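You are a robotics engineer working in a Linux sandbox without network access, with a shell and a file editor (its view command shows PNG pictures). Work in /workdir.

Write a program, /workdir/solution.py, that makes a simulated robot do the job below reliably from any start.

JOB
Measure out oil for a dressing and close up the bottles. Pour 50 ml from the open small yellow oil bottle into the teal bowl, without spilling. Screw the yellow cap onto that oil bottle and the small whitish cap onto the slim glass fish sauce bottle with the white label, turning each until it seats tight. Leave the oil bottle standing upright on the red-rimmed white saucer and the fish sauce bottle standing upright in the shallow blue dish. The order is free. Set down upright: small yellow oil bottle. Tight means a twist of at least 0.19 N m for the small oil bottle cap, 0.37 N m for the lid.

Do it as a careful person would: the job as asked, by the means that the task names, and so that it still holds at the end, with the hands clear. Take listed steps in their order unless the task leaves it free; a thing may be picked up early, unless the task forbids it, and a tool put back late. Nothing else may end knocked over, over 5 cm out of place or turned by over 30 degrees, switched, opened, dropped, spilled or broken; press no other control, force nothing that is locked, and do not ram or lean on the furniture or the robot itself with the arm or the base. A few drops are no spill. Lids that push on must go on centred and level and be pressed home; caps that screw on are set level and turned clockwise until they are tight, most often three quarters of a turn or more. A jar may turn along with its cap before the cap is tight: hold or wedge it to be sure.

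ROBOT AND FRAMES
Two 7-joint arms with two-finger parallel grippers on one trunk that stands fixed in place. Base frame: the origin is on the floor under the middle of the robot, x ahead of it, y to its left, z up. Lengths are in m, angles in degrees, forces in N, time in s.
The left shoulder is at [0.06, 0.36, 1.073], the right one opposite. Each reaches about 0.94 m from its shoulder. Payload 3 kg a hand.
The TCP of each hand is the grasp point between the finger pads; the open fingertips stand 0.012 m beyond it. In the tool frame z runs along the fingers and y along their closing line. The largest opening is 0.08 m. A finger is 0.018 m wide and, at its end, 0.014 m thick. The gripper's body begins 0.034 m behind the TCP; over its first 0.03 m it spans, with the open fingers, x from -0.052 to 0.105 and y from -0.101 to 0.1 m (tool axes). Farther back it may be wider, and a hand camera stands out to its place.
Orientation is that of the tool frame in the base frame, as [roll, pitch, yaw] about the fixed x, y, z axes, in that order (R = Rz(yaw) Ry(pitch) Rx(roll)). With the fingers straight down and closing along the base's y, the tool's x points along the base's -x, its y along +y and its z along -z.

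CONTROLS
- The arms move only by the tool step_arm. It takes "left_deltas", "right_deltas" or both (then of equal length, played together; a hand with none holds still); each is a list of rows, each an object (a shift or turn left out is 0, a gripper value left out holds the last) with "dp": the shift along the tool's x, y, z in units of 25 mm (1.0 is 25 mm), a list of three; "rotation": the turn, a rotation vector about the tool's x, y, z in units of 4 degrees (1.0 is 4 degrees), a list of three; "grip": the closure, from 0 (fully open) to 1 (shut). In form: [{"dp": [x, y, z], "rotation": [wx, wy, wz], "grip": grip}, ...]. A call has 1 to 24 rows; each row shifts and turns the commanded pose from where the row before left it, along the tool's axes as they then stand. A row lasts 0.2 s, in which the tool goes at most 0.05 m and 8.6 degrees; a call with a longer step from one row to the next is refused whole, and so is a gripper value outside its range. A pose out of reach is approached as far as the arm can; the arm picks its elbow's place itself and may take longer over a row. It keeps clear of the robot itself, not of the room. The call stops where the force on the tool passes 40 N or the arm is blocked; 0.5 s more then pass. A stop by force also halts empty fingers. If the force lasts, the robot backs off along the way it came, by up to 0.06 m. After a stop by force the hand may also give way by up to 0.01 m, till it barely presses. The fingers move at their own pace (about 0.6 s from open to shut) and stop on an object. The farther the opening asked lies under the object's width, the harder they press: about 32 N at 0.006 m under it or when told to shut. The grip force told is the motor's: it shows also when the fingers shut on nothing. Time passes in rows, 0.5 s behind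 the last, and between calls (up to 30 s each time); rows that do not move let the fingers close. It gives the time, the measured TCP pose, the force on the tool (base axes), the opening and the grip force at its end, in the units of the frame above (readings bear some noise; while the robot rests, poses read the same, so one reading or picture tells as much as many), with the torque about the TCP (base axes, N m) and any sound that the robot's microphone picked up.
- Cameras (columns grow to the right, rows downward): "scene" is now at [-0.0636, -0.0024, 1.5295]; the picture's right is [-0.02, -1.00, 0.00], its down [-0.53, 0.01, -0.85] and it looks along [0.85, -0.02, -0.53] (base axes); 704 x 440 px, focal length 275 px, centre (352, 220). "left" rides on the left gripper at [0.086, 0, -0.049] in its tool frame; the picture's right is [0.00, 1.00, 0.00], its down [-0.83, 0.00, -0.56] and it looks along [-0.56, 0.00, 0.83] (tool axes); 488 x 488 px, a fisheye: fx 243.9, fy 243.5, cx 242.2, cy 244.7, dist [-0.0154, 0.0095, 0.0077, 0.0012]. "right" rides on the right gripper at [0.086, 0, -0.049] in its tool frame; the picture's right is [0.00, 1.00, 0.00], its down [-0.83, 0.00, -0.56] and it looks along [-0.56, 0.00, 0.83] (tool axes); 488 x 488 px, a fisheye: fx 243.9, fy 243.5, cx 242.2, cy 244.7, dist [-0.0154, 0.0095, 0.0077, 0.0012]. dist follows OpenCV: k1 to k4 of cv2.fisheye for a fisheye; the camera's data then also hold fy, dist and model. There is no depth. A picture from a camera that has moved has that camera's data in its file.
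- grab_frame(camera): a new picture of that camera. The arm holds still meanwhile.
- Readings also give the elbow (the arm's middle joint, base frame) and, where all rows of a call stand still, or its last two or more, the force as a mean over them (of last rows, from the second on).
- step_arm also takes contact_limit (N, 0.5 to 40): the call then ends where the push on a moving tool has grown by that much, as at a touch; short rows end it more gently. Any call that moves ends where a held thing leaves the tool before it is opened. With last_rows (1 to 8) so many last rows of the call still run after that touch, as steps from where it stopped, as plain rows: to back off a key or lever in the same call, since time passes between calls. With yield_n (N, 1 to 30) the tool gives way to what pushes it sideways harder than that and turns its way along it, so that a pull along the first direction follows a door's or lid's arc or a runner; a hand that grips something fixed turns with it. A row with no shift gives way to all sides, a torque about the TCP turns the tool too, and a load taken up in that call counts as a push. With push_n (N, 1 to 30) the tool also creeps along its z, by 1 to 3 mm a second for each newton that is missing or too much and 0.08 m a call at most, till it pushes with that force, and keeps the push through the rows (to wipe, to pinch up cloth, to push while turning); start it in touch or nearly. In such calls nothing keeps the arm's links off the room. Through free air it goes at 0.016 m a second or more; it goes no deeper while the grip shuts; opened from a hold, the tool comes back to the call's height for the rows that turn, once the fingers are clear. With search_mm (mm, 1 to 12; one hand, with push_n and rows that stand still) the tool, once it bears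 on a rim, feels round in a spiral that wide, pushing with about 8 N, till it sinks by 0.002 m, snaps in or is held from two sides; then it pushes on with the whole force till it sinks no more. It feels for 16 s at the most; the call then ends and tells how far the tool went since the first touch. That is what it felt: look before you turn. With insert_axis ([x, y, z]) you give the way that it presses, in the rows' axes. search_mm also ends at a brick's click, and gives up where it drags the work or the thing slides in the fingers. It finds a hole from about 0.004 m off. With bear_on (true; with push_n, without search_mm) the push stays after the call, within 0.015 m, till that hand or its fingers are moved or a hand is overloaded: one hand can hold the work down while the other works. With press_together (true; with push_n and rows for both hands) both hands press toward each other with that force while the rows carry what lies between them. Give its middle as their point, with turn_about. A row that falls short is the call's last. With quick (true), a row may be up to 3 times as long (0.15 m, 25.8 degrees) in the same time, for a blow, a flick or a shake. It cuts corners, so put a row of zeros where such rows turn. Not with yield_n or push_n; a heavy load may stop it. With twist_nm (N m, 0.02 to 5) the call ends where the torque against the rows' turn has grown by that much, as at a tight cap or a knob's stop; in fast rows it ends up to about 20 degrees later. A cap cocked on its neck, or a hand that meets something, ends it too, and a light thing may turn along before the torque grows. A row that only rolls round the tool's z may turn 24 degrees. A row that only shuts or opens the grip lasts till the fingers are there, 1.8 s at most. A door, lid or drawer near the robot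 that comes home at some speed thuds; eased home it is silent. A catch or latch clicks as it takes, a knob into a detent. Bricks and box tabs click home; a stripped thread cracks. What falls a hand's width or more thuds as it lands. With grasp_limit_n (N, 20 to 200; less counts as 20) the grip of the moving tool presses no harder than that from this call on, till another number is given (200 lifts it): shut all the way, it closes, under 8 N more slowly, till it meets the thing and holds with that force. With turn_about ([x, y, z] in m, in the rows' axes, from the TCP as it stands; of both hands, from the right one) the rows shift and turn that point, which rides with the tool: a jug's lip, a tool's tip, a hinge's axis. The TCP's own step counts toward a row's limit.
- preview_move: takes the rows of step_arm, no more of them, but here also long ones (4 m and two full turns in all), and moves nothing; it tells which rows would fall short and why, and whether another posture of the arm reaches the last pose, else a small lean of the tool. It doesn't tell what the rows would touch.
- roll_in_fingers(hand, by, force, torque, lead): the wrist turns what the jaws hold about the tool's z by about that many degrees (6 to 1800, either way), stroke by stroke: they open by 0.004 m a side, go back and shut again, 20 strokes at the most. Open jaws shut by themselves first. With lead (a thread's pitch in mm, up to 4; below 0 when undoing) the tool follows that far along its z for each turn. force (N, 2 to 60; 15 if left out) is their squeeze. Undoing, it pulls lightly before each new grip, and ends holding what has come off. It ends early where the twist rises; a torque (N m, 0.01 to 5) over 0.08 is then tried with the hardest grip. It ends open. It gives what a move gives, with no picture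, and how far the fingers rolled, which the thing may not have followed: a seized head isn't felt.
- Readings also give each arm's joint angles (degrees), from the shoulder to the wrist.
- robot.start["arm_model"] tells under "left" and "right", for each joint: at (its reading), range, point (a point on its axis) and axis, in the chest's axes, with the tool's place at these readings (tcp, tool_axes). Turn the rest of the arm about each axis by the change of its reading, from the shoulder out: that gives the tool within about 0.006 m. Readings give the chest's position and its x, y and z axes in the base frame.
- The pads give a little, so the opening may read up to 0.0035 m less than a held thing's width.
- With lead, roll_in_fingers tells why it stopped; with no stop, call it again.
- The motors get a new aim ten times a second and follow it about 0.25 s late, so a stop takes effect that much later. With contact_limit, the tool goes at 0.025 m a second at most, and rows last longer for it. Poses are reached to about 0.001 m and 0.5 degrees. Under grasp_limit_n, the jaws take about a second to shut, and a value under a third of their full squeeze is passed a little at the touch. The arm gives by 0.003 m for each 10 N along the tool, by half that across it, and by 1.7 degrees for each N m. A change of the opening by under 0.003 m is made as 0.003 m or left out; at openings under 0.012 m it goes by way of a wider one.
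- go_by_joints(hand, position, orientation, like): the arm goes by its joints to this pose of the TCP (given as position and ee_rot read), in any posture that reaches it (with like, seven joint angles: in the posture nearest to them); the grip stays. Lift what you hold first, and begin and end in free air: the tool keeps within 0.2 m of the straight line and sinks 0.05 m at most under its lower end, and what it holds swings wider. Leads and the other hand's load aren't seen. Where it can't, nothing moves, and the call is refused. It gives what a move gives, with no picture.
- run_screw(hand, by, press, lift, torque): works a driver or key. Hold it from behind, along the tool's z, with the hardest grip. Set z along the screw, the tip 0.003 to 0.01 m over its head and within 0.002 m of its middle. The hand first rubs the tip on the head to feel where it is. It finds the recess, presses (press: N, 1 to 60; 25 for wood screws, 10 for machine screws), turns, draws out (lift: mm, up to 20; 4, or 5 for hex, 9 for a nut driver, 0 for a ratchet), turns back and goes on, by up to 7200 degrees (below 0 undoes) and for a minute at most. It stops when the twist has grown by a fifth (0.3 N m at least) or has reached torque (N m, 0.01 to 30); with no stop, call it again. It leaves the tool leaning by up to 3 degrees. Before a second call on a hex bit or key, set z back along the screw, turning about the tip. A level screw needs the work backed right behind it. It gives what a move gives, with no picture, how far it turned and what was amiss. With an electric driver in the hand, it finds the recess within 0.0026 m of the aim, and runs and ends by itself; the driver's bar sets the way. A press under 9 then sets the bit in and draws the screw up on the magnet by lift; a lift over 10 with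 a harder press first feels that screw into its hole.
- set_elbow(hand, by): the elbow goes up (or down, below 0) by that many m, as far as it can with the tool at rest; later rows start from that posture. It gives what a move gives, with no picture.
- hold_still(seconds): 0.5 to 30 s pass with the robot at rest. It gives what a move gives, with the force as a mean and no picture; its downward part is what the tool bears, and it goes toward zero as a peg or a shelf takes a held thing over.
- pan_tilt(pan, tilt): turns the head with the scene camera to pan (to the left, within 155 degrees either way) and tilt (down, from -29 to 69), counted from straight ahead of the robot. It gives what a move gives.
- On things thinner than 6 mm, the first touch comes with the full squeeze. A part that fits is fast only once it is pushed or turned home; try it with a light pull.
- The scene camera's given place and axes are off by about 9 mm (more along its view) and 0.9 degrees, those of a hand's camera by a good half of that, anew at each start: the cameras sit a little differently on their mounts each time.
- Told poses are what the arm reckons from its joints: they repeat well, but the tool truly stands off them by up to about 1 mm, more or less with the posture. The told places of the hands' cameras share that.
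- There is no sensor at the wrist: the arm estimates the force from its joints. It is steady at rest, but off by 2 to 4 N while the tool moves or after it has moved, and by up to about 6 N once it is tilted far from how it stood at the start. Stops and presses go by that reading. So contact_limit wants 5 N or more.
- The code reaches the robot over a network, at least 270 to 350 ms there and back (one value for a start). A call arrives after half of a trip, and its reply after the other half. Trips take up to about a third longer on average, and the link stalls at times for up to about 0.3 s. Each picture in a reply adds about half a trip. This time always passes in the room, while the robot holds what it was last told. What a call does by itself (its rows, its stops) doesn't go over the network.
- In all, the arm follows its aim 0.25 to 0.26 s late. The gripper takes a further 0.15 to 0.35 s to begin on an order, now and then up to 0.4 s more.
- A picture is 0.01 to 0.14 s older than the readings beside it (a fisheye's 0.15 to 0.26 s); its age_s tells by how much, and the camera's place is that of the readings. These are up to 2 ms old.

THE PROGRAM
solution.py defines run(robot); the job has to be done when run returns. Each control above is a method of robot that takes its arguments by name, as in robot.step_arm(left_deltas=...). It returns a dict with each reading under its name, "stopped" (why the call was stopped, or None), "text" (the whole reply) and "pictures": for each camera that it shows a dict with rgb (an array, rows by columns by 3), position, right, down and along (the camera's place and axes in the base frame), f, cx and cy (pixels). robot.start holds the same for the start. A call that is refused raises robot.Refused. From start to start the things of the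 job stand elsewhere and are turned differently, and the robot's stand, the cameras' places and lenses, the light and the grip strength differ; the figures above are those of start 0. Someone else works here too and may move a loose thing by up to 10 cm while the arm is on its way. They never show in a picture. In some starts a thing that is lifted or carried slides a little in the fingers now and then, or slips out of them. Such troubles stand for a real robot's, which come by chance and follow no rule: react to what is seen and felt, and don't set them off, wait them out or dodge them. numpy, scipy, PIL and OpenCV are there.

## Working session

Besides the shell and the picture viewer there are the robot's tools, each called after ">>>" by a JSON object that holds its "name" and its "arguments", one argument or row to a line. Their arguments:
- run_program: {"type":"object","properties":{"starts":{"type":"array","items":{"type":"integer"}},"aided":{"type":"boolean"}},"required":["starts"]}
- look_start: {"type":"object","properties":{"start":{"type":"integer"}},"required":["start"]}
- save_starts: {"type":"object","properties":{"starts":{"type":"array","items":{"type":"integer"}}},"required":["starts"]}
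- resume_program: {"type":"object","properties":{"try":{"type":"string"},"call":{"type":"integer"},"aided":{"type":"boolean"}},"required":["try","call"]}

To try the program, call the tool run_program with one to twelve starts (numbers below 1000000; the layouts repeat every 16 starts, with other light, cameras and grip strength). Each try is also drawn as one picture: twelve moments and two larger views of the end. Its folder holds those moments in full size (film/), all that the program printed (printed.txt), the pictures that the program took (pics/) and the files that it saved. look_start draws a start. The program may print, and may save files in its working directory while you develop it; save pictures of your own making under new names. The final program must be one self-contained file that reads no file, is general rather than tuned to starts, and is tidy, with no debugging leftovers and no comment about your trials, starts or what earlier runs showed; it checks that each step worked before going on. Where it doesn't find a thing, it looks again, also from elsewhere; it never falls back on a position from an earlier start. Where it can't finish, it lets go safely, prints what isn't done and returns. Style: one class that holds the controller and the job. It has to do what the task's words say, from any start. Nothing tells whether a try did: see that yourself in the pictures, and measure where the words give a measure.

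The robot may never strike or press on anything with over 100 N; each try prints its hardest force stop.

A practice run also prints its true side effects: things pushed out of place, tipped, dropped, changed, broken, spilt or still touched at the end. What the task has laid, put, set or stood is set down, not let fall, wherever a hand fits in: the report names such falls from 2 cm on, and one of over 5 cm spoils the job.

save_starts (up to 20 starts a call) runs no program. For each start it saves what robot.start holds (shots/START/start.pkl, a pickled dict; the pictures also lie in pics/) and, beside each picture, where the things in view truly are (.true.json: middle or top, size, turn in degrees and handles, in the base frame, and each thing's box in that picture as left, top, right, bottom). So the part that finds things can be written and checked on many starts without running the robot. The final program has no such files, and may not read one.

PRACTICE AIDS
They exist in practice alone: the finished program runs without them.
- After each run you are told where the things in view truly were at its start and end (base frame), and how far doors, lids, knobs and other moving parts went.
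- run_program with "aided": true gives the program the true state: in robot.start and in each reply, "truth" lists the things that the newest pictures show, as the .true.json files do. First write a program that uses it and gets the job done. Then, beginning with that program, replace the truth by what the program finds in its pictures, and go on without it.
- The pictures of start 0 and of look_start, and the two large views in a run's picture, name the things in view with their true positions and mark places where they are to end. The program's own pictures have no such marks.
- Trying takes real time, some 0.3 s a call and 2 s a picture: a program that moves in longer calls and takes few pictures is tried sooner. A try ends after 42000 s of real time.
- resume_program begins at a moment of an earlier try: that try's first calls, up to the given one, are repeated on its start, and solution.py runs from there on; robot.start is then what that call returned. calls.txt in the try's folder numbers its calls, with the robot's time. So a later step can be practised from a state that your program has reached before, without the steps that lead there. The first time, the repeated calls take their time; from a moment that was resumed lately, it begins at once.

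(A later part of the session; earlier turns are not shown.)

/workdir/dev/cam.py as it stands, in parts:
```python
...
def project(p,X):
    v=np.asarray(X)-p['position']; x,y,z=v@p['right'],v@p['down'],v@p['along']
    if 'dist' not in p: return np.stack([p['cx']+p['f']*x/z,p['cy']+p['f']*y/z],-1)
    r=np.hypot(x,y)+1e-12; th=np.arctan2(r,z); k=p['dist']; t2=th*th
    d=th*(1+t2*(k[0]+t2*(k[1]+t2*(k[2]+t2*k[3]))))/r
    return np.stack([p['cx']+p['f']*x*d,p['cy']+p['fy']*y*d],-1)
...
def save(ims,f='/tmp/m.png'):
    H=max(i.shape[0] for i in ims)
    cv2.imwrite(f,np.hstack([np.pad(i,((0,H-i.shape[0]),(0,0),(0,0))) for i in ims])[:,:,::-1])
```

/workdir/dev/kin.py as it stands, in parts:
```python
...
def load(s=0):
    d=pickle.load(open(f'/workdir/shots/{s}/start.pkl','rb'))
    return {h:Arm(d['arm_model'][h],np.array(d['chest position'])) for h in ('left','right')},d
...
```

>>> {"name": "run_program", "arguments": {
  "starts": [4,6,7,12],
  "aided": true
}}

```text
start 4: the program ran to its end; ended at 147 s after 23 calls; force stops 0; side effects: none; picture: runs/006_start4/film.png
truly, at the start (base frame, m): fish sauce bottle middle [0.625, -0.229, 1.004], turned -83.0 degrees; shallow dish middle [0.814, -0.201, 0.935], turned 130.0 degrees; small oil bottle middle [0.787, 0.186, 1.043], turned -78.0 degrees; cheese bowl middle [0.807, 0.047, 0.948], turned -86.0 degrees; saucer middle [0.624, 0.559, 0.927], turned 38.0 degrees; small oil bottle cap middle [0.662, 0.231, 0.927], turned -86.0 degrees; tall tub lid middle [0.998, 0.167, 1.196], turned -86.0 degrees; lid middle [0.648, -0.101, 0.929], turned -86.0 degrees; small blue glass middle [0.999, 0.283, 1.514], turned -86.0 degrees
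truly, at the end (base frame, m): fish sauce bottle middle [0.626, -0.221, 1.004], turned -36.0 degrees; shallow dish middle [0.814, -0.201, 0.935], turned 130.0 degrees; small oil bottle middle [0.787, 0.186, 1.043], turned -78.0 degrees; cheese bowl middle [0.807, 0.047, 0.948], turned -86.0 degrees; saucer middle [0.624, 0.559, 0.927], turned 38.0 degrees; lid middle [0.626, -0.221, 1.083], turned 56.0 degrees; small oil bottle cap middle [0.662, 0.231, 0.927], turned -86.0 degrees; igniter button middle [0.555, -0.433, 0.783], slid to -0.0 (shut 0.0, open 0.004); back left burner knob middle [0.555, -0.502, 0.828], turned to 0.0 degrees (shut 0.0, open 180.0); tall tub lid middle [0.998, 0.167, 1.196], turned -86.0 degrees; storage box lid middle [1.041, -0.12, 1.134], turned -86.0 degrees; small blue glass middle [0.999, 0.283, 1.514], turned -86.0 degrees; storage box middle [1.041, -0.12, 1.025], turned -86.0 degrees
truly, parts that move: igniter button slides from 0 (shut) to 4 (open) mm: -0 at the start, -0 to -0 on the way, -0 at the end; back left burner knob turns from 0 (shut) to 180 (open) degrees: 0 at the start, 0 to 0 on the way, 0 at the end; front left burner knob turns from 0 (shut) to 180 (open) degrees: 0 at the start, 0 to 0 on the way, 0 at the end
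, 0.3] [-0.15, 0.21, -0.21] 0.0799 0.0 [15.3, 25.1, 9.3, 105.3, -5.3, 50.0, -42.5]
5 pic right
6 step_arm t 10.1 wall 6.2 None []
   right [0.6481, -0.1006, 0.9346] [-179.9, 0.0, -110.3] [1.1, 0.0, 0.3] [-0.15, 0.21, -0.2] 0.0267 33.3 [15.3, 25.1, 9.3, 105.3, -5.3, 50.0, -42.5]
7 pic right
8 step_arm t 12.7 wall 10.9 None []
   right [0.648, -0.1016, 1.1385] [179.8, 0.0, -109.9] [2.0, -0.4, 1.5] [-0.08, 0.3, -0.04] 0.0267 33.7 [14.4, 15.4, 10.8, 88.5, -2.8, 76.5, -44.7]
9 pic right
10 step_arm t 15.2 wall 12.0 None []
   right [0.626, -0.2289, 1.1221] [-179.8, 0.1, -149.8] [2.9, -1.0, 1.4] [-0.12, 0.35, -0.06] 0.0267 34.1 [9.2, 3.8, 4.0, 106.2, -0.5, 69.9, -16.9]
11 pic right
12 hold_still t 17.1 wall 5.4 None []
   right [0.6253, -0.2289, 1.122] [-179.8, 0.0, -149.7] [3.4, -1.1, 1.3] [-0.14, 0.39, -0.03] 0.0265 34.5 [9.2, 3.8, 4.0, 106.3, -0.5, 69.9, -16.9]
13 step_arm t 20.0 wall 13.9 stopped in row 10 (right hand): the force on the tool changed by as much as was asked; the commanded pose now lies on the row's line, as far along as the tool got ["stopped in row 10 (right hand): the force on the tool changed by as much as was asked; the commanded pose now lies on the row's line, as far along as the tool got"]
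   right [0.6254, -0.2289, 1.0926] [-180.0, 0.1, -150.0] [2.7, -1.7, 0.2] [-0.07, 0.24, -0.11] 0.0265 33.8 [9.2, 4.7, 4.0, 109.5, -0.3, 65.7, -16.7]
14 pic right
15 roll_in_fingers t 60.9 wall 165.4 None ['fingers rolled: 540.0', 'strokes: 5']
   right [0.6252, -0.2288, 1.0902] [179.3, 0.7, -150.4] [0.7, 0.8, 2.1] [-0.1, 0.0, 0.01] 0.0416 0.0 [7.2, 4.5, 5.8, 110.1, 0.5, 64.9, -16.8]
16 pic right
17 roll_in_fingers t 102.3 wall 136.4 None ['fingers rolled: 540.0', 'strokes: 5']
   right [0.6239, -0.2293, 1.0899] [179.2, 1.0, -150.8] [-0.1, 0.5, 0.2] [-0.21, -0.04, -0.04] 0.0418 0.2 [6.6, 4.2, 6.3, 110.7, 0.6, 64.5, -16.6]
18 pic right
19 roll_in_fingers t 143.3 wall 134.7 None ['fingers rolled: 540.0', 'strokes: 5']
   right [0.6244, -0.2296, 1.0911] [178.6, 0.9, -150.6] [1.4, -1.2, 0.6] [0.06, 0.2, -0.03] 0.0418 0.2 [6.4, 4.3, 6.3, 110.3, 1.3, 65.0, -17.2]
20 pic right
21 step_arm t 145.3 wall 2.9 None []
   right [0.6244, -0.2296, 1.0911] [178.6, 0.9, -150.6] [1.5, -1.3, 0.3] [0.08, 0.21, -0.03] 0.0799 0.0 [6.4, 4.3, 6.3, 110.3, 1.3, 65.0, -17.2]
22 step_arm t 146.4 wall 2.1 None []
   right [0.6241, -0.2297, 1.1206] [178.6, 0.9, -150.6] [0.3, 0.6, -1.5] [-0.22, -0.09, -0.04] 0.0799 0.0 [6.4, 3.3, 6.3, 107.1, 1.3, 69.1, -17.2]
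23 pic right
15:28:04

start 6: the program ran to its end; ended at 49 s after 25 calls; force stops 0; side effects: hot sauce bottle tipped; picture: runs/006_start6/film.png
truly, at the start (base frame, m): fish sauce bottle middle [0.632, 0.049, 1.004], turned -89.0 degrees; shallow dish middle [0.783, -0.232, 0.935], turned 146.0 degrees; small oil bottle middle [0.817, 0.132, 1.043], turned -73.0 degrees; cheese bowl middle [0.825, -0.045, 0.948], turned 86.0 degrees; saucer middle [0.797, 0.45, 0.927], turned 89.0 degrees; lid middle [0.639, -0.143, 0.929], turned -91.0 degrees
truly, at the end (base frame, m): fish sauce bottle middle [0.62, 0.15, 0.941], turned 32.0 degrees; shallow dish middle [0.783, -0.232, 0.935], turned 146.0 degrees; small oil bottle middle [0.817, 0.132, 1.043], turned -73.0 degrees; cheese bowl middle [0.825, -0.045, 0.948], turned 86.0 degrees; saucer middle [0.797, 0.45, 0.927], turned 89.0 degrees; small oil bottle cap middle [0.687, 0.186, 0.927], turned -91.0 degrees; tall tub lid middle [1.015, 0.088, 1.196], turned -91.0 degrees; tall plastic tub middle [1.015, 0.088, 1.056], turned -91.0 degrees; annatto tub middle [1.03, -0.107, 1.163], turned -91.0 degrees; annatto tub lid middle [1.03, -0.107, 1.191], turned -91.0 degrees; lid middle [0.731, 0.424, 0.934], turned -76.0 degrees
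truly, parts that move: igniter button slides from 0 (shut) to 4 (open) mm: -0 at the start, -0 to -0 on the way, -0 at the end; back left burner knob turns from 0 (shut) to 180 (open) degrees: 0 at the start, 0 to 0 on the way, 0 at the end
9 38.7 [26.8, 28.9, 12.4, 71.1, -6.3, 80.6, 8.9]
11 pic right
12 hold_still t 14.8 wall 6.0 None []
   right [0.6325, 0.0495, 1.123] [-179.8, 0.1, -150.2] [1.6, 0.6, 1.3] [-0.14, 0.14, 0.03] 0.0269 39.0 [26.8, 29.0, 12.4, 70.9, -6.2, 80.7, 8.9]
13 step_arm t 17.4 wall 10.1 stopped in row 9 (right hand): the force on the tool changed by as much as was asked; the commanded pose now lies on the row's line, as far along as the tool got ["stopped in row 9 (right hand): the force on the tool changed by as much as was asked; the commanded pose now lies on the row's line, as far along as the tool got"]
   right [0.6324, 0.0495, 1.1025] [-179.8, 0.0, -149.7] [1.4, -2.4, -0.6] [0.21, 0.05, -0.01] 0.0269 38.8 [26.6, 28.9, 12.4, 74.0, -6.3, 77.8, 8.5]
14 pic right
15 step_arm t 19.8 wall 10.5 None []
   right [0.632, 0.049, 1.1031] [179.8, -0.1, 150.1] [1.6, 0.5, 6.7] [-0.06, 0.21, -0.14] 0.0269 39.7 [32.5, 28.3, 4.1, 74.2, -1.9, 77.5, 66.5]
16 step_arm t 21.6 wall 11.1 None []
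   right [0.6331, 0.0469, 1.1039] [180.0, -0.7, 90.0] [2.4, -2.1, 7.5] [0.27, 0.25, -0.02] 0.0269 39.1 [50.7, 29.4, -21.1, 74.5, 11.0, 77.7, 119.8]
17 step_arm t 23.0 wall 24.8 None ['right hand out of reach, approached as far as the arm can: row 2 (row 2: joint 7 at its end (1 is at the shoulder); short by 0.0 m and 2.0 degrees)']
   right [0.6324, 0.0508, 1.1102] [-179.9, 0.3, 68.4] [0.9, 0.6, -1.5] [-0.03, 0.12, -0.03] 0.0274 39.3 [79.7, 66.5, -94.8, 68.0, 69.4, 103.0, 120.0]
18 pic right
19 roll_in_fingers t 42.0 wall 169.8 the grip shut on nothing ['heard: thud', 'fingers rolled: 0.0', 'strokes: 0', 'stopped: the grip shut on nothing']
   right [0.633, 0.0493, 1.1076] [179.8, 0.0, -111.7] [1.8, -1.0, -0.4] [0.15, 0.08, -0.08] 0.0002 0.0 [78.8, 52.5, -76.3, 70.0, 50.6, 92.0, -55.4]
20 pic right
21 roll_in_fingers t 44.9 wall 9.9 the jaws are shut, and hold nothing ['fingers rolled: 0.0', 'strokes: 0', 'stopped: the jaws are shut, and hold nothing']
   right [0.633, 0.0493, 1.1076] [179.8, 0.1, -111.7] [1.6, -0.7, -0.4] [0.11, 0.06, -0.09] 0.0002 0.0 [78.8, 52.5, -76.3, 70.0, 50.6, 92.0, -55.4]
22 pic right
23 step_arm t 47.1 wall 9.4 None []
   right [0.633, 0.0493, 1.1076] [179.8, 0.0, -111.7] [1.5, -0.9, -0.5] [0.13, 0.06, -0.09] 0.0794 0.1 [78.8, 52.5, -76.3, 70.0, 50.6, 92.0, -55.4]
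24 step_arm t 48.2 wall 5.9 None []
   right [0.6328, 0.0489, 1.1375] [179.8, 0.1, -111.7] [1.8, 0.3, 0.7] [-0.06, -0.01, -0.07] 0.0794 0.1 [76.6, 50.9, -75.8, 65.4, 49.3, 95.2, -53.9]
25 pic right
15:24:43

start 7: the program ran to its end; ended at 143 s after 23 calls; force stops 0; side effects: none; picture: runs/006_start7/film.png
truly, at the start (base frame, m): fish sauce bottle middle [0.657, -0.108, 1.004], turned -85.0 degrees; shallow dish middle [0.797, -0.151, 0.935], turned 32.0 degrees; small oil bottle middle [0.603, 0.102, 1.043], turned -62.0 degrees; cheese bowl middle [0.749, 0.055, 0.948], turned -80.0 degrees; saucer middle [0.74, 0.592, 0.927], turned -158.0 degrees; small oil bottle cap middle [0.644, 0.27, 0.927], turned -88.0 degrees; lid middle [0.618, -0.061, 0.929], turned -88.0 degrees
truly, at the end (base frame, m): fish sauce bottle middle [0.657, -0.108, 1.004], turned -85.0 degrees; shallow dish middle [0.797, -0.151, 0.935], turned 32.0 degrees; small oil bottle middle [0.601, 0.104, 1.043], turned 11.0 degrees; cheese bowl middle [0.749, 0.055, 0.948], turned -80.0 degrees; saucer middle [0.74, 0.592, 0.927], turned -158.0 degrees; small oil bottle cap middle [0.601, 0.104, 1.162], turned -163.0 degrees; lid middle [0.618, -0.061, 0.929], turned -88.0 degrees; tall tub lid middle [0.978, 0.194, 1.196], turned -88.0 degrees; annatto tub lid middle [1.006, 0.0, 1.191], turned -88.0 degrees; tall plastic tub middle [0.978, 0.194, 1.056], turned -88.0 degrees; annatto tub middle [1.006, 0.0, 1.163], turned -88.0 degrees
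336] [180.0, -0.1, 100.1] [1.3, 0.6, 0.7] [-0.07, 0.06, -0.04] 0.08 0.0 [5.7, 17.0, 3.2, 117.5, -1.5, 45.5, -70.2]
5 pic left
6 step_arm t 10.3 wall 5.6 None []
   left [0.6433, 0.2701, 0.9337] [179.9, 0.4, 100.1] [1.7, 1.2, 0.4] [-0.09, 0.02, -0.01] 0.0347 39.1 [5.4, 16.8, 3.4, 117.8, -0.9, 45.1, -70.6]
7 pic left
8 step_arm t 13.3 wall 8.2 None []
   left [0.6446, 0.2692, 1.2157] [-179.7, -0.1, 100.1] [1.7, 0.4, -1.3] [-0.08, -0.06, 0.01] 0.0347 38.8 [5.0, 5.8, 4.1, 89.8, -0.4, 84.6, -70.8]
9 pic left
10 step_arm t 17.8 wall 14.8 None []
   left [0.6024, 0.1023, 1.2009] [-179.8, 0.4, -160.3] [0.7, 1.4, 1.4] [-0.05, 0.04, -0.01] 0.0347 38.7 [17.5, 6.9, 8.5, 90.8, -1.2, 81.9, 45.8]
11 pic left
12 hold_still t 19.6 wall 6.3 None []
   left [0.6023, 0.1022, 1.2007] [-179.8, 0.4, -160.4] [0.7, 1.4, 1.2] [-0.05, 0.04, -0.01] 0.0347 38.8 [17.5, 6.9, 8.5, 90.9, -1.2, 81.9, 45.7]
13 step_arm t 22.5 wall 12.5 stopped in row 10 (left hand): the force on the tool changed by as much as was asked; the commanded pose now lies on the row's line, as far along as the tool got ["stopped in row 10 (left hand): the force on the tool changed by as much as was asked; the commanded pose now lies on the row's line, as far along as the tool got"]
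   left [0.6028, 0.1025, 1.1709] [179.7, 0.0, -160.0] [2.0, 1.3, 1.4] [-0.04, 0.11, -0.02] 0.0347 39.2 [17.5, 7.2, 8.5, 94.8, -1.3, 78.4, 46.2]
14 pic left
15 roll_in_fingers t 54.9 wall 112.4 None ['fingers rolled: 540.0', 'strokes: 4']
   left [0.6017, 0.1024, 1.1678] [179.9, -0.1, 20.2] [1.0, -0.3, 0.2] [-0.05, 0.09, -0.07] 0.054 0.0 [8.6, 7.0, 18.0, 95.8, -2.2, 77.4, -132.9]
16 pic left
17 roll_in_fingers t 97.1 wall 131.8 None ['fingers rolled: 540.0', 'strokes: 4']
   left [0.6002, 0.1028, 1.1664] [179.9, 0.3, 20.0] [0.9, -0.7, 0.8] [0.05, 0.05, 0.06] 0.0539 0.1 [8.2, 6.9, 18.4, 96.1, -1.9, 77.5, -133.2]
18 pic left
19 roll_in_fingers t 139.4 wall 132.6 None ['fingers rolled: 540.0', 'strokes: 4']
   left [0.5985, 0.1029, 1.1668] [-179.6, 0.4, 19.8] [0.3, 0.4, -0.1] [-0.06, -0.07, -0.05] 0.0538 0.0 [8.1, 6.9, 18.6, 96.0, -2.3, 78.1, -133.1]
20 pic left
21 step_arm t 141.6 wall 4.4 None []
   left [0.5985, 0.1029, 1.1668] [-179.6, 0.4, 19.8] [0.2, 0.5, -0.1] [-0.06, -0.08, -0.05] 0.0797 0.0 [8.1, 6.9, 18.6, 96.0, -2.3, 78.1, -133.1]
22 step_arm t 142.6 wall 2.8 None []
   left [0.599, 0.1032, 1.1956] [-179.6, 0.3, 19.8] [0.4, -1.1, -0.7] [0.04, -0.13, -0.08] 0.0797 0.0 [8.2, 7.0, 18.7, 91.6, -2.3, 82.3, -133.1]
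23 pic left
15:27:05

start 12: the program ran to its end; ended at 57 s after 25 calls; force stops 0; side effects: none; picture: runs/006_start12/film.png
truly, at the start (base frame, m): fish sauce bottle middle [0.692, 0.032, 1.004], turned 142.0 degrees; shallow dish middle [0.76, -0.235, 0.935], turned 16.0 degrees; small oil bottle middle [0.665, 0.138, 1.043], turned 145.0 degrees; cheese bowl middle [0.797, 0.063, 0.948], turned -86.0 degrees; saucer middle [0.861, 0.402, 0.927], turned -8.0 degrees; lid middle [0.636, -0.083, 0.929], turned -86.0 degrees; small oil bottle cap middle [0.655, 0.249, 0.927], turned -86.0 degrees
truly, at the end (base frame, m): fish sauce bottle middle [0.692, 0.032, 1.004], turned 142.0 degrees; shallow dish middle [0.76, -0.235, 0.935], turned 16.0 degrees; small oil bottle middle [0.695, 0.116, 1.044], turned -76.0 degrees; cheese bowl middle [0.797, 0.063, 0.948], turned -86.0 degrees; saucer middle [0.861, 0.402, 0.927], turned -8.0 degrees; small oil bottle cap middle [0.69, 0.117, 1.166], turned 142.0 degrees; tall tub lid middle [0.99, 0.18, 1.196], turned -86.0 degrees; lid middle [0.636, -0.083, 0.929], turned -86.0 degrees; tall plastic tub middle [0.99, 0.18, 1.056], turned -86.0 degrees; annatto tub lid middle [1.023, -0.014, 1.191], turned -86.0 degrees; annatto tub middle [1.023, -0.014, 1.163], turned -86.0 degrees; storage box lid middle [1.029, -0.108, 1.134], turned -86.0 degrees
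.7, 9.3, 86.3, -1.4, 85.3, -68.2]
9 pic left
10 step_arm t 17.3 wall 16.4 None []
   left [0.6655, 0.1384, 1.2005] [179.9, -0.2, -160.5] [-0.5, 1.0, -1.1] [0.0, -0.12, -0.02] 0.0346 42.3 [15.2, 16.5, 6.0, 77.6, -1.7, 86.2, 40.6]
11 pic left
12 hold_still t 19.2 wall 6.8 None []
   left [0.6655, 0.1382, 1.2002] [179.8, -0.1, -160.0] [-0.7, 0.5, 0.0] [0.03, -0.11, 0.04] 0.0346 43.0 [15.3, 16.5, 6.0, 77.7, -1.7, 86.1, 41.1]
13 step_arm t 21.8 wall 36.1 stopped in row 9 (left hand): the force on the tool changed by as much as was asked; the commanded pose now lies on the row's line, as far along as the tool got ["stopped in row 9 (left hand): the force on the tool changed by as much as was asked; the commanded pose now lies on the row's line, as far along as the tool got"]
   left [0.6657, 0.1382, 1.1723] [-179.9, -0.2, -160.0] [-0.6, -1.3, -1.1] [-0.05, -0.16, -0.04] 0.0346 43.0 [15.1, 15.9, 6.0, 82.7, -1.5, 81.6, 41.0]
14 pic left
15 step_arm t 24.6 wall 82.9 None []
   left [0.6646, 0.1376, 1.1725] [-179.5, 0.5, 139.7] [-2.3, -0.6, 8.9] [-0.27, -0.11, -0.05] 0.0343 42.9 [10.3, 15.7, 11.5, 83.4, -2.5, 81.0, -18.5]
16 step_arm t 26.4 wall 61.6 None []
   left [0.6635, 0.1373, 1.1722] [-179.7, 0.4, 79.7] [-1.4, -0.4, 9.8] [-0.18, 0.54, 0.16] 0.0343 42.5 [5.8, 16.3, 17.1, 82.9, -4.3, 81.8, -77.4]
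17 step_arm t 28.3 wall 56.6 None []
   left [0.6644, 0.1388, 1.1723] [-179.4, 0.2, 19.9] [-1.2, 2.5, 6.2] [0.24, 0.29, -0.02] 0.0343 43.1 [1.2, 17.0, 22.9, 82.4, -6.9, 82.5, -135.9]
18 pic left
19 roll_in_fingers t 50.5 wall 720.8 the grip shut on nothing ['fingers rolled: 50.0', 'strokes: 1', 'stopped: the grip shut on nothing']
   left [0.6629, 0.1378, 1.169] [179.9, 0.1, 149.6] [0.3, 0.0, -1.1] [0.1, -0.01, -0.03] 0.0 11.2 [11.3, 15.3, 10.6, 84.3, -2.8, 80.6, -8.4]
20 pic left
21 roll_in_fingers t 53.5 wall 110.9 the jaws are shut, and hold nothing ['fingers rolled: 0.0', 'strokes: 0', 'stopped: the jaws are shut, and hold nothing']
   left [0.6629, 0.1378, 1.169] [179.9, 0.1, 149.6] [0.2, -0.1, -1.1] [0.11, -0.02, -0.03] 0.0 10.8 [11.3, 15.3, 10.6, 84.3, -2.8, 80.6, -8.4]
22 pic left
23 step_arm t 55.6 wall 75.3 None []
   left [0.6629, 0.1378, 1.1691] [179.9, 0.1, 149.6] [0.2, -0.1, -1.1] [0.11, -0.02, -0.03] 0.0799 0.0 [11.3, 15.3, 10.6, 84.3, -2.8, 80.6, -8.4]
24 step_arm t 56.6 wall 42.9 None []
   left [0.6629, 0.1379, 1.1986] [-180.0, 0.1, 149.6] [0.3, 1.0, -1.2] [-0.12, -0.01, -0.1] 0.0799 0.1 [11.5, 15.8, 10.6, 79.1, -2.9, 85.2, -8.4]
25 pic left
15:41:30
```

```bash
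cd /workdir/runs; for s in 4 6 7 12; do ls 006_start$s/pics/*.png | sed 's/.*\///' | tr '\n' ' '; echo; done; python3 - <<'EOF'
import glob,cv2,numpy as np
rows=[]
for s,h in ((4,'right'),(6,'right'),(7,'left'),(12,'left')):
    fs=sorted(glob.glob(f'006_start{s}/pics/*_{h}.png'))[1:]
    fs=[fs[i] for i in (0,2,4,5,6,7)]
    ims=[cv2.resize(cv2.imread(f)[200:430,140:345],None,fx=1.45,fy=1.45,interpolation=cv2.INTER_CUBIC) for f in fs]
    for i,f in zip(ims,fs): cv2.putText(i,f'{s} '+f.split('/')[-1][:3],(3,12),0,0.4,(0,0,0),1)
    rows.append(np.hstack(ims))
cv2.imwrite('/tmp/m.png',np.vstack(rows))
EOF
```

```text
000_left.png 000_right.png 000_scene.png 004_right.png 006_right.png 008_right.png 011_right.png 013_right.png 017_right.png 020_right.png 023_right.png 026_right.png 029_right.png 
000_left.png 000_right.png 000_scene.png 003_right.png 006_right.png 008_right.png 010_right.png 013_right.png 016_right.png 021_right.png 024_right.png 026_right.png 030_right.png 
000_left.png 000_right.png 000_scene.png 004_left.png 006_left.png 008_left.png 011_left.png 013_left.png 017_left.png 020_left.png 023_left.png 026_left.png 029_left.png 
000_left.png 000_right.png 000_scene.png 004_left.png 006_left.png 008_left.png 011_left.png 013_left.png 017_left.png 022_left.png 025_left.png 027_left.png 031_left.png 
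```

View /tmp/m.png

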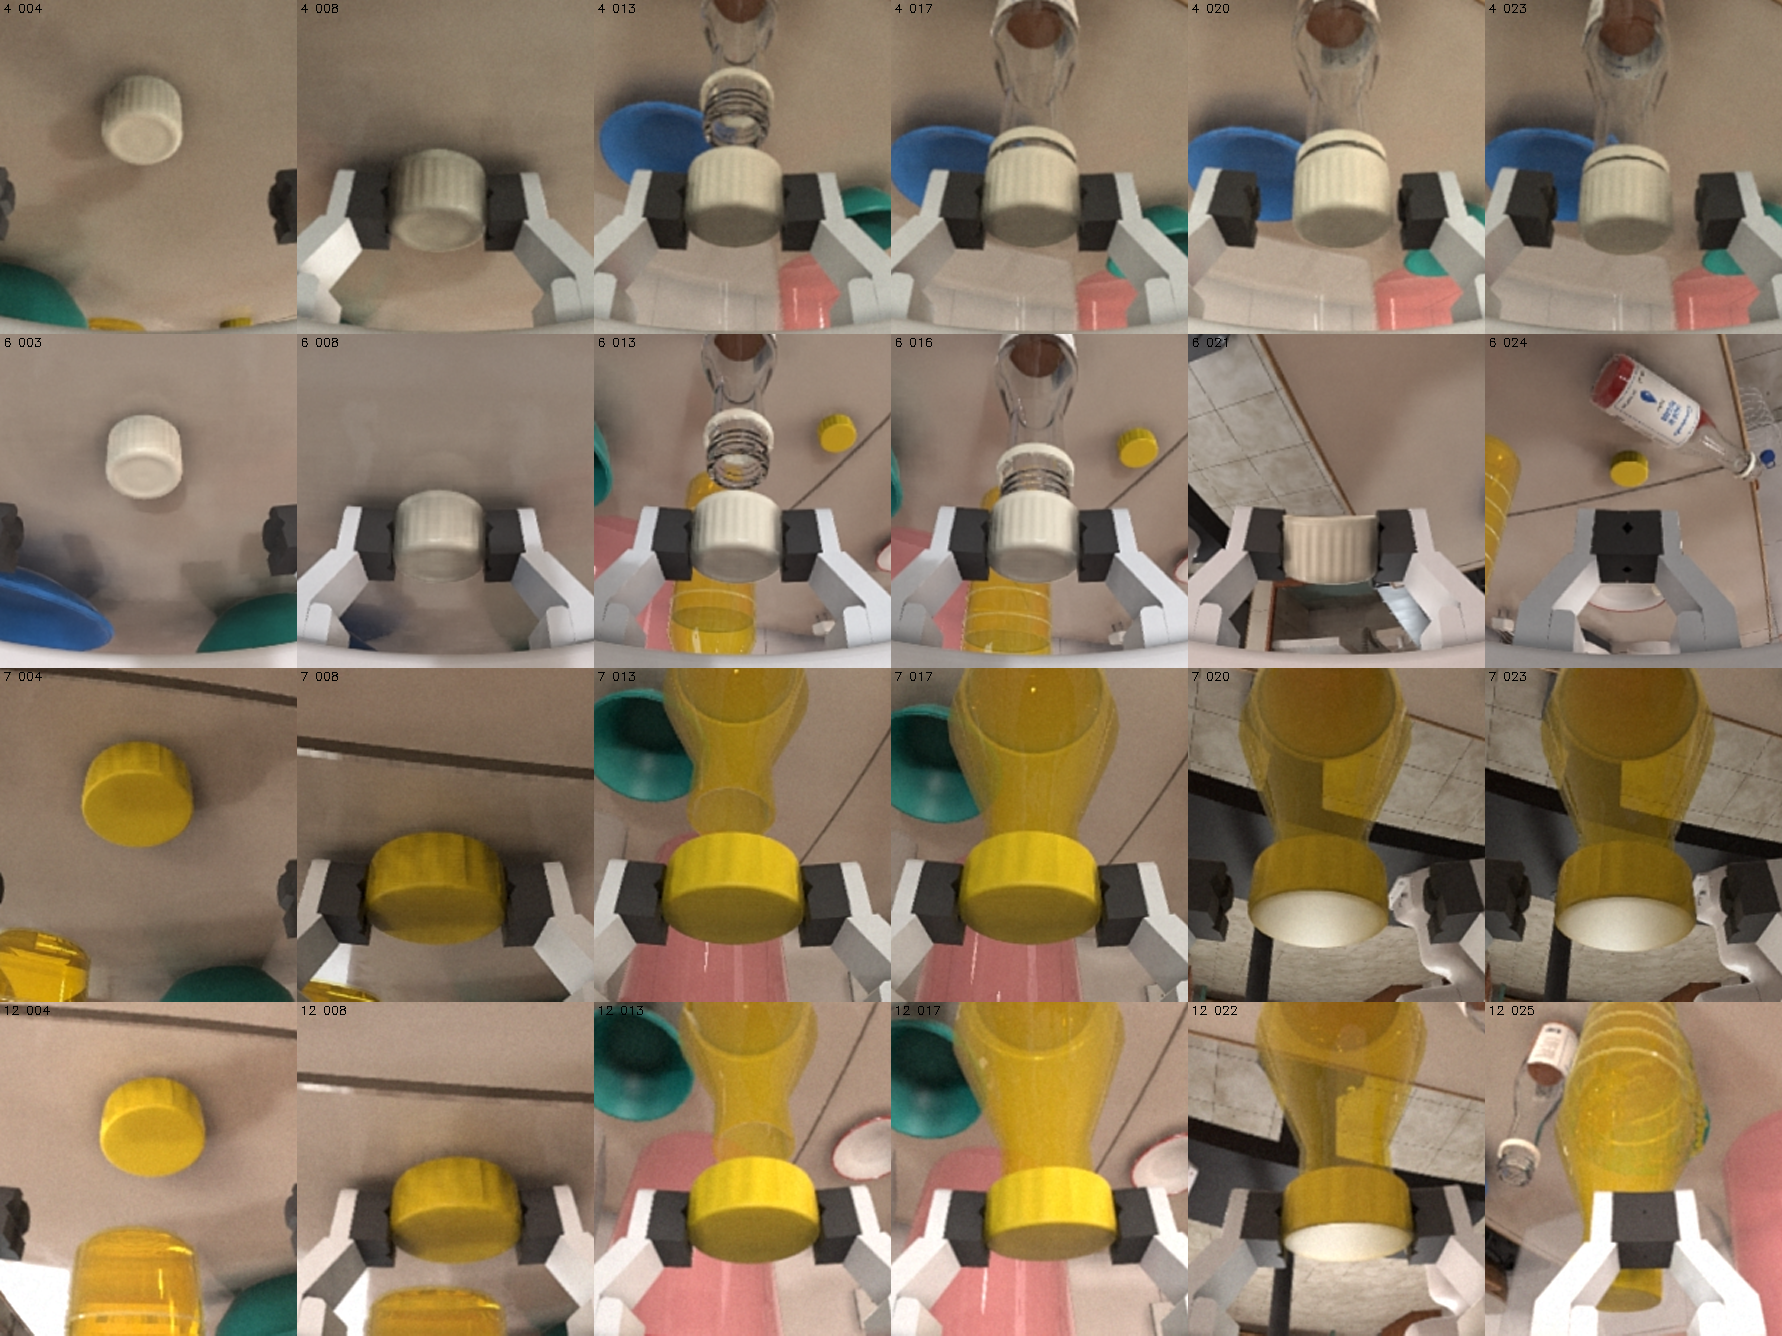

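>>> {"name": "save_starts", "arguments": {
  "starts": [16,17,18,19,20,21,22,23,24,25,26,27,28,29,30,31,32,48,64,80]
}}

```text
shots/16: start.pkl, pics/000_scene.true.json, pics/000_right.true.json, pics/000_left.true.json
shots/17: start.pkl, pics/000_scene.true.json, pics/000_right.true.json, pics/000_left.true.json
shots/18: start.pkl, pics/000_scene.true.json, pics/000_right.true.json, pics/000_left.true.json
shots/19: start.pkl, pics/000_scene.true.json, pics/000_right.true.json, pics/000_left.true.json
shots/20: start.pkl, pics/000_scene.true.json, pics/000_right.true.json, pics/000_left.true.json
shots/21: start.pkl, pics/000_scene.true.json, pics/000_right.true.json, pics/000_left.true.json
shots/22: start.pkl, pics/000_scene.true.json, pics/000_right.true.json, pics/000_left.true.json
shots/23: start.pkl, pics/000_scene.true.json, pics/000_right.true.json, pics/000_left.true.json
shots/24: start.pkl, pics/000_scene.true.json, pics/000_right.true.json, pics/000_left.true.json
shots/25: start.pkl, pics/000_scene.true.json, pics/000_right.true.json, pics/000_left.true.json
shots/26: start.pkl, pics/000_scene.true.json, pics/000_right.true.json, pics/000_left.true.json
shots/27: start.pkl, pics/000_scene.true.json, pics/000_right.true.json, pics/000_left.true.json
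shots/28: start.pkl, pics/000_scene.true.json, pics/000_right.true.json, pics/000_left.true.json
shots/29: start.pkl, pics/000_scene.true.json, pics/000_right.true.json, pics/000_left.true.json
shots/30: start.pkl, pics/000_scene.true.json, pics/000_right.true.json, pics/000_left.true.json
shots/31: start.pkl, pics/000_scene.true.json, pics/000_right.true.json, pics/000_left.true.json
shots/32: start.pkl, pics/000_scene.true.json, pics/000_right.true.json, pics/000_left.true.json
shots/48: start.pkl, pics/000_scene.true.json, pics/000_right.true.json, pics/000_left.true.json
shots/64: start.pkl, pics/000_scene.true.json, pics/000_right.true.json, pics/000_left.true.json
shots/80: start.pkl, pics/000_scene.true.json, pics/000_right.true.json, pics/000_left.true.json
```

```bash
cd /workdir && python3 - <<'EOF'
import cv2,numpy as np,json
ims=[]
for s in range(0,12):
    for h in ('left','right'):
        im=cv2.imread(f'shots/{s}/pics/000_{h}.png')
        ims.append(cv2.resize(np.hstack([im[295:405,85:185],im[295:405,300:400]]),None,fx=1.5,fy=1.5,interpolation=cv2.INTER_CUBIC))
    d=json.load(open(f'shots/{s}/pics/000_left.json')); print(s,d['f'],d['fy'],d['cx'],d['cy'],d['dist'], json.load(open(f'shots/{s}/pics/000_scene.json'))['f'])
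cv2.imwrite('/tmp/m.png',np.vstack([np.hstack(ims[i:i+6]) for i in range(0,24,6)]))
EOF
```

```text
0 243.9 243.5 242.2 244.7 [-0.0154, 0.0095, 0.0077, 0.0012] 274.9
1 243.9 243.5 242.2 244.7 [-0.0154, 0.0095, 0.0077, 0.0012] 309.3
2 243.9 243.5 242.2 244.7 [-0.0154, 0.0095, 0.0077, 0.0012] 291.0
3 243.9 243.5 242.2 244.7 [-0.0154, 0.0095, 0.0077, 0.0012] 311.0
4 243.9 243.5 242.2 244.7 [-0.0154, 0.0095, 0.0077, 0.0012] 271.7
5 243.9 243.5 242.2 244.7 [-0.0154, 0.0095, 0.0077, 0.0012] 303.8
6 243.9 243.5 242.2 244.7 [-0.0154, 0.0095, 0.0077, 0.0012] 356.7
7 243.9 243.5 242.2 244.7 [-0.0154, 0.0095, 0.0077, 0.0012] 291.0
8 243.9 243.5 242.2 244.7 [-0.0154, 0.0095, 0.0077, 0.0012] 325.1
9 243.9 243.5 242.2 244.7 [-0.0154, 0.0095, 0.0077, 0.0012] 293.5
10 243.9 243.5 242.2 244.7 [-0.0154, 0.0095, 0.0077, 0.0012] 282.9
11 243.9 243.5 242.2 244.7 [-0.0154, 0.0095, 0.0077, 0.0012] 288.7
```

View /tmp/m.png

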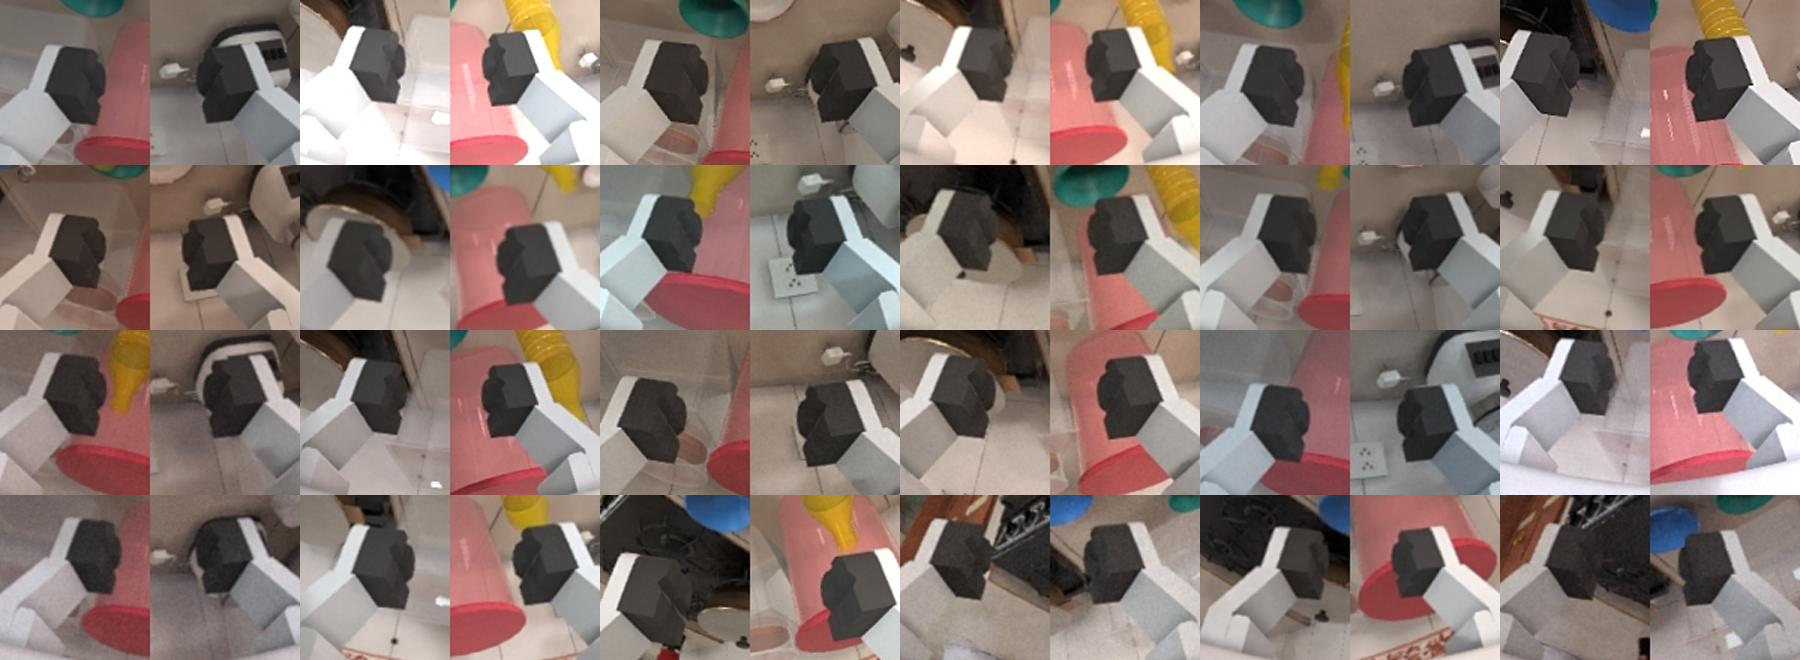

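```bash
cd /workdir/dev && cat > padfit.py <<'EOF'
import numpy as np, cv2, glob, pickle
from scipy.ndimage import map_coordinates, gaussian_filter
from scipy.optimize import minimize
from scipy.spatial.transform import Rotation as Rot
from cam import *
def toolcam(d,h):
    p=dict(d['pictures'][h]); P=np.array(d[h+'_position']); R=Rot.from_euler('xyz',d[h+'_ee_rot'],degrees=True).as_matrix()
    p['position']=R.T@(p['position']-P)
    for k in ('right','down','along'): p[k]=R.T@p[k]
    return p
ps=[]
for f in sorted(glob.glob('../shots/*/start.pkl')):
    d=pickle.load(open(f,'rb'))
    for h in ('left','right'): ps.append(toolcam(d,h))
print(np.mean([p['position'] for p in ps],0),np.std([p['position'] for p in ps],0),np.mean([p['along'] for p in ps],0),np.std([p['along'] for p in ps],0))
nom=dict(ps[0]); nom['position']=np.array([0.086,0,-0.049]); a=np.mean([p['along'] for p in ps],0); a/=np.linalg.norm(a)
nom['along']=a; nom['right']=np.array([0,1.,0]); nom['down']=np.cross(a,[0,1,0])
def model(m):
    y0,z0,s1,s2=m; t=np.linspace(0.002,0.016,12); out=[]
    for sg in (-1,1):
        C=np.array([0.009,sg*y0,z0])
        e1=C+t[:,None]*[0,sg*s1,1]; e2=C+t[:,None]*[-1,sg*s2,0]
        out.append((np.r_[e1+[0,sg*0.0008,0],e2+[0,sg*0.0006,-0.0006]],np.r_[e1-[0,sg*0.0008,0],e2-[0,sg*0.0006,-0.0006]]))
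    return np.vstack([o[0] for o in out]),np.vstack([o[1] for o in out])
G=[gaussian_filter(np.log(p['rgb'].astype(float).mean(2)+10),0.8) for p in ps]
def score(g,X,M):
    X=np.atleast_2d(X); v=[]
    for P in M:
        Q=P[None]-X[:,None,:3]+np.cross(X[:,None,3:4]*a*10,P[None])
        uv=project(nom,Q); v.append(map_coordinates(g,[uv[...,1],uv[...,0]],order=1))
    return (v[0]-v[1]).mean(1)
grid=np.stack(np.meshgrid(*[np.arange(-0.009,0.0091,0.001)]*3,[0]),-1).reshape(-1,4)
m=np.array([0.049,-0.009,0,0])
for it in range(4):
    M=model(m); X=[]
    for g in G:
        x=grid[score(g,grid,M).argmax()]
        r=minimize(lambda x:-score(g,x,M)[0],x,method='Nelder-Mead',options=dict(initial_simplex=x+np.r_[np.zeros((1,4)),np.eye(4)*0.0006],xatol=2e-5,fatol=1e-4))
        X.append(np.r_[r.x,-r.fun])
    X=np.array(X); print(m.round(5),'mean',X.mean(0).round(4),'std',X.std(0).round(4),'min',X.min(0).round(4),'max',X.max(0).round(4))
    X[:,:4]-=X[:,:4].mean(0)
    r=minimize(lambda m:-np.mean([score(g,x[:4],model(m))[0] for g,x in zip(G,X)]),m,method='Nelder-Mead',options=dict(initial_simplex=m+np.r_[np.zeros((1,4)),np.diag([.001,.001,.05,.05])])); m=r.x
print(m)
ims=[]
for p,x in list(zip(ps,X))[:12]:
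    im=cv2.resize(p['rgb'][295:405,85:185],None,fx=3,fy=3,interpolation=cv2.INTER_CUBIC)
    for P,c in zip(model(m),((255,0,0),(0,255,0))):
        for u,v in project(nom,P-x[:3]+np.cross(x[3]*a*10,P)): cv2.circle(im,(int((u-85+.5)*3),int((v-295+.5)*3)),1,c,-1)
    ims.append(im)
save(ims[:6])
EOF
python3 padfit.py
```

```text
[ 0.08588748 -0.00015549 -0.04841047] [0.00069782 0.00034877 0.00050266] [-5.62264222e-01  2.31009812e-04  8.26964885e-01] [0.00078175 0.00099232 0.00052987]
[ 0.049 -0.009  0.     0.   ] mean [-1.000e-03  0.000e+00 -2.800e-03  1.000e-04  9.554e-01] std [0.0037 0.0036 0.0051 0.0008 0.1471] min [-0.0099 -0.0065 -0.0115 -0.003   0.4788] max [0.0116 0.0111 0.0099 0.0015 1.0961]
[ 0.0496  -0.00599  0.00684 -0.04353] mean [ 7.000e-04  3.000e-04 -3.000e-04  2.000e-04  9.776e-01] std [0.004  0.0035 0.0054 0.0007 0.1311] min [-0.009  -0.0063 -0.0113 -0.0011  0.4829] max [0.0104 0.0095 0.0104 0.0034 1.1076]
[ 0.04915 -0.00607  0.0118  -0.04433] mean [ 0.000e+00  2.000e-04 -0.000e+00  2.000e-04  9.766e-01] std [0.004  0.0035 0.0054 0.0008 0.1297] min [-0.0096 -0.0062 -0.0109 -0.0015  0.4839] max [0.0097 0.0094 0.0106 0.0033 1.1037]
[ 0.04919 -0.00598  0.00569 -0.03802] mean [ 0.000e+00  2.000e-04 -0.000e+00  2.000e-04  9.765e-01] std [0.004  0.0035 0.0054 0.0007 0.13  ] min [-0.0096 -0.0062 -0.0109 -0.0015  0.4859] max [0.0097 0.0095 0.0107 0.0034 1.1045]
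[ 0.04914503 -0.00607656  0.01097433 -0.04787664]
```

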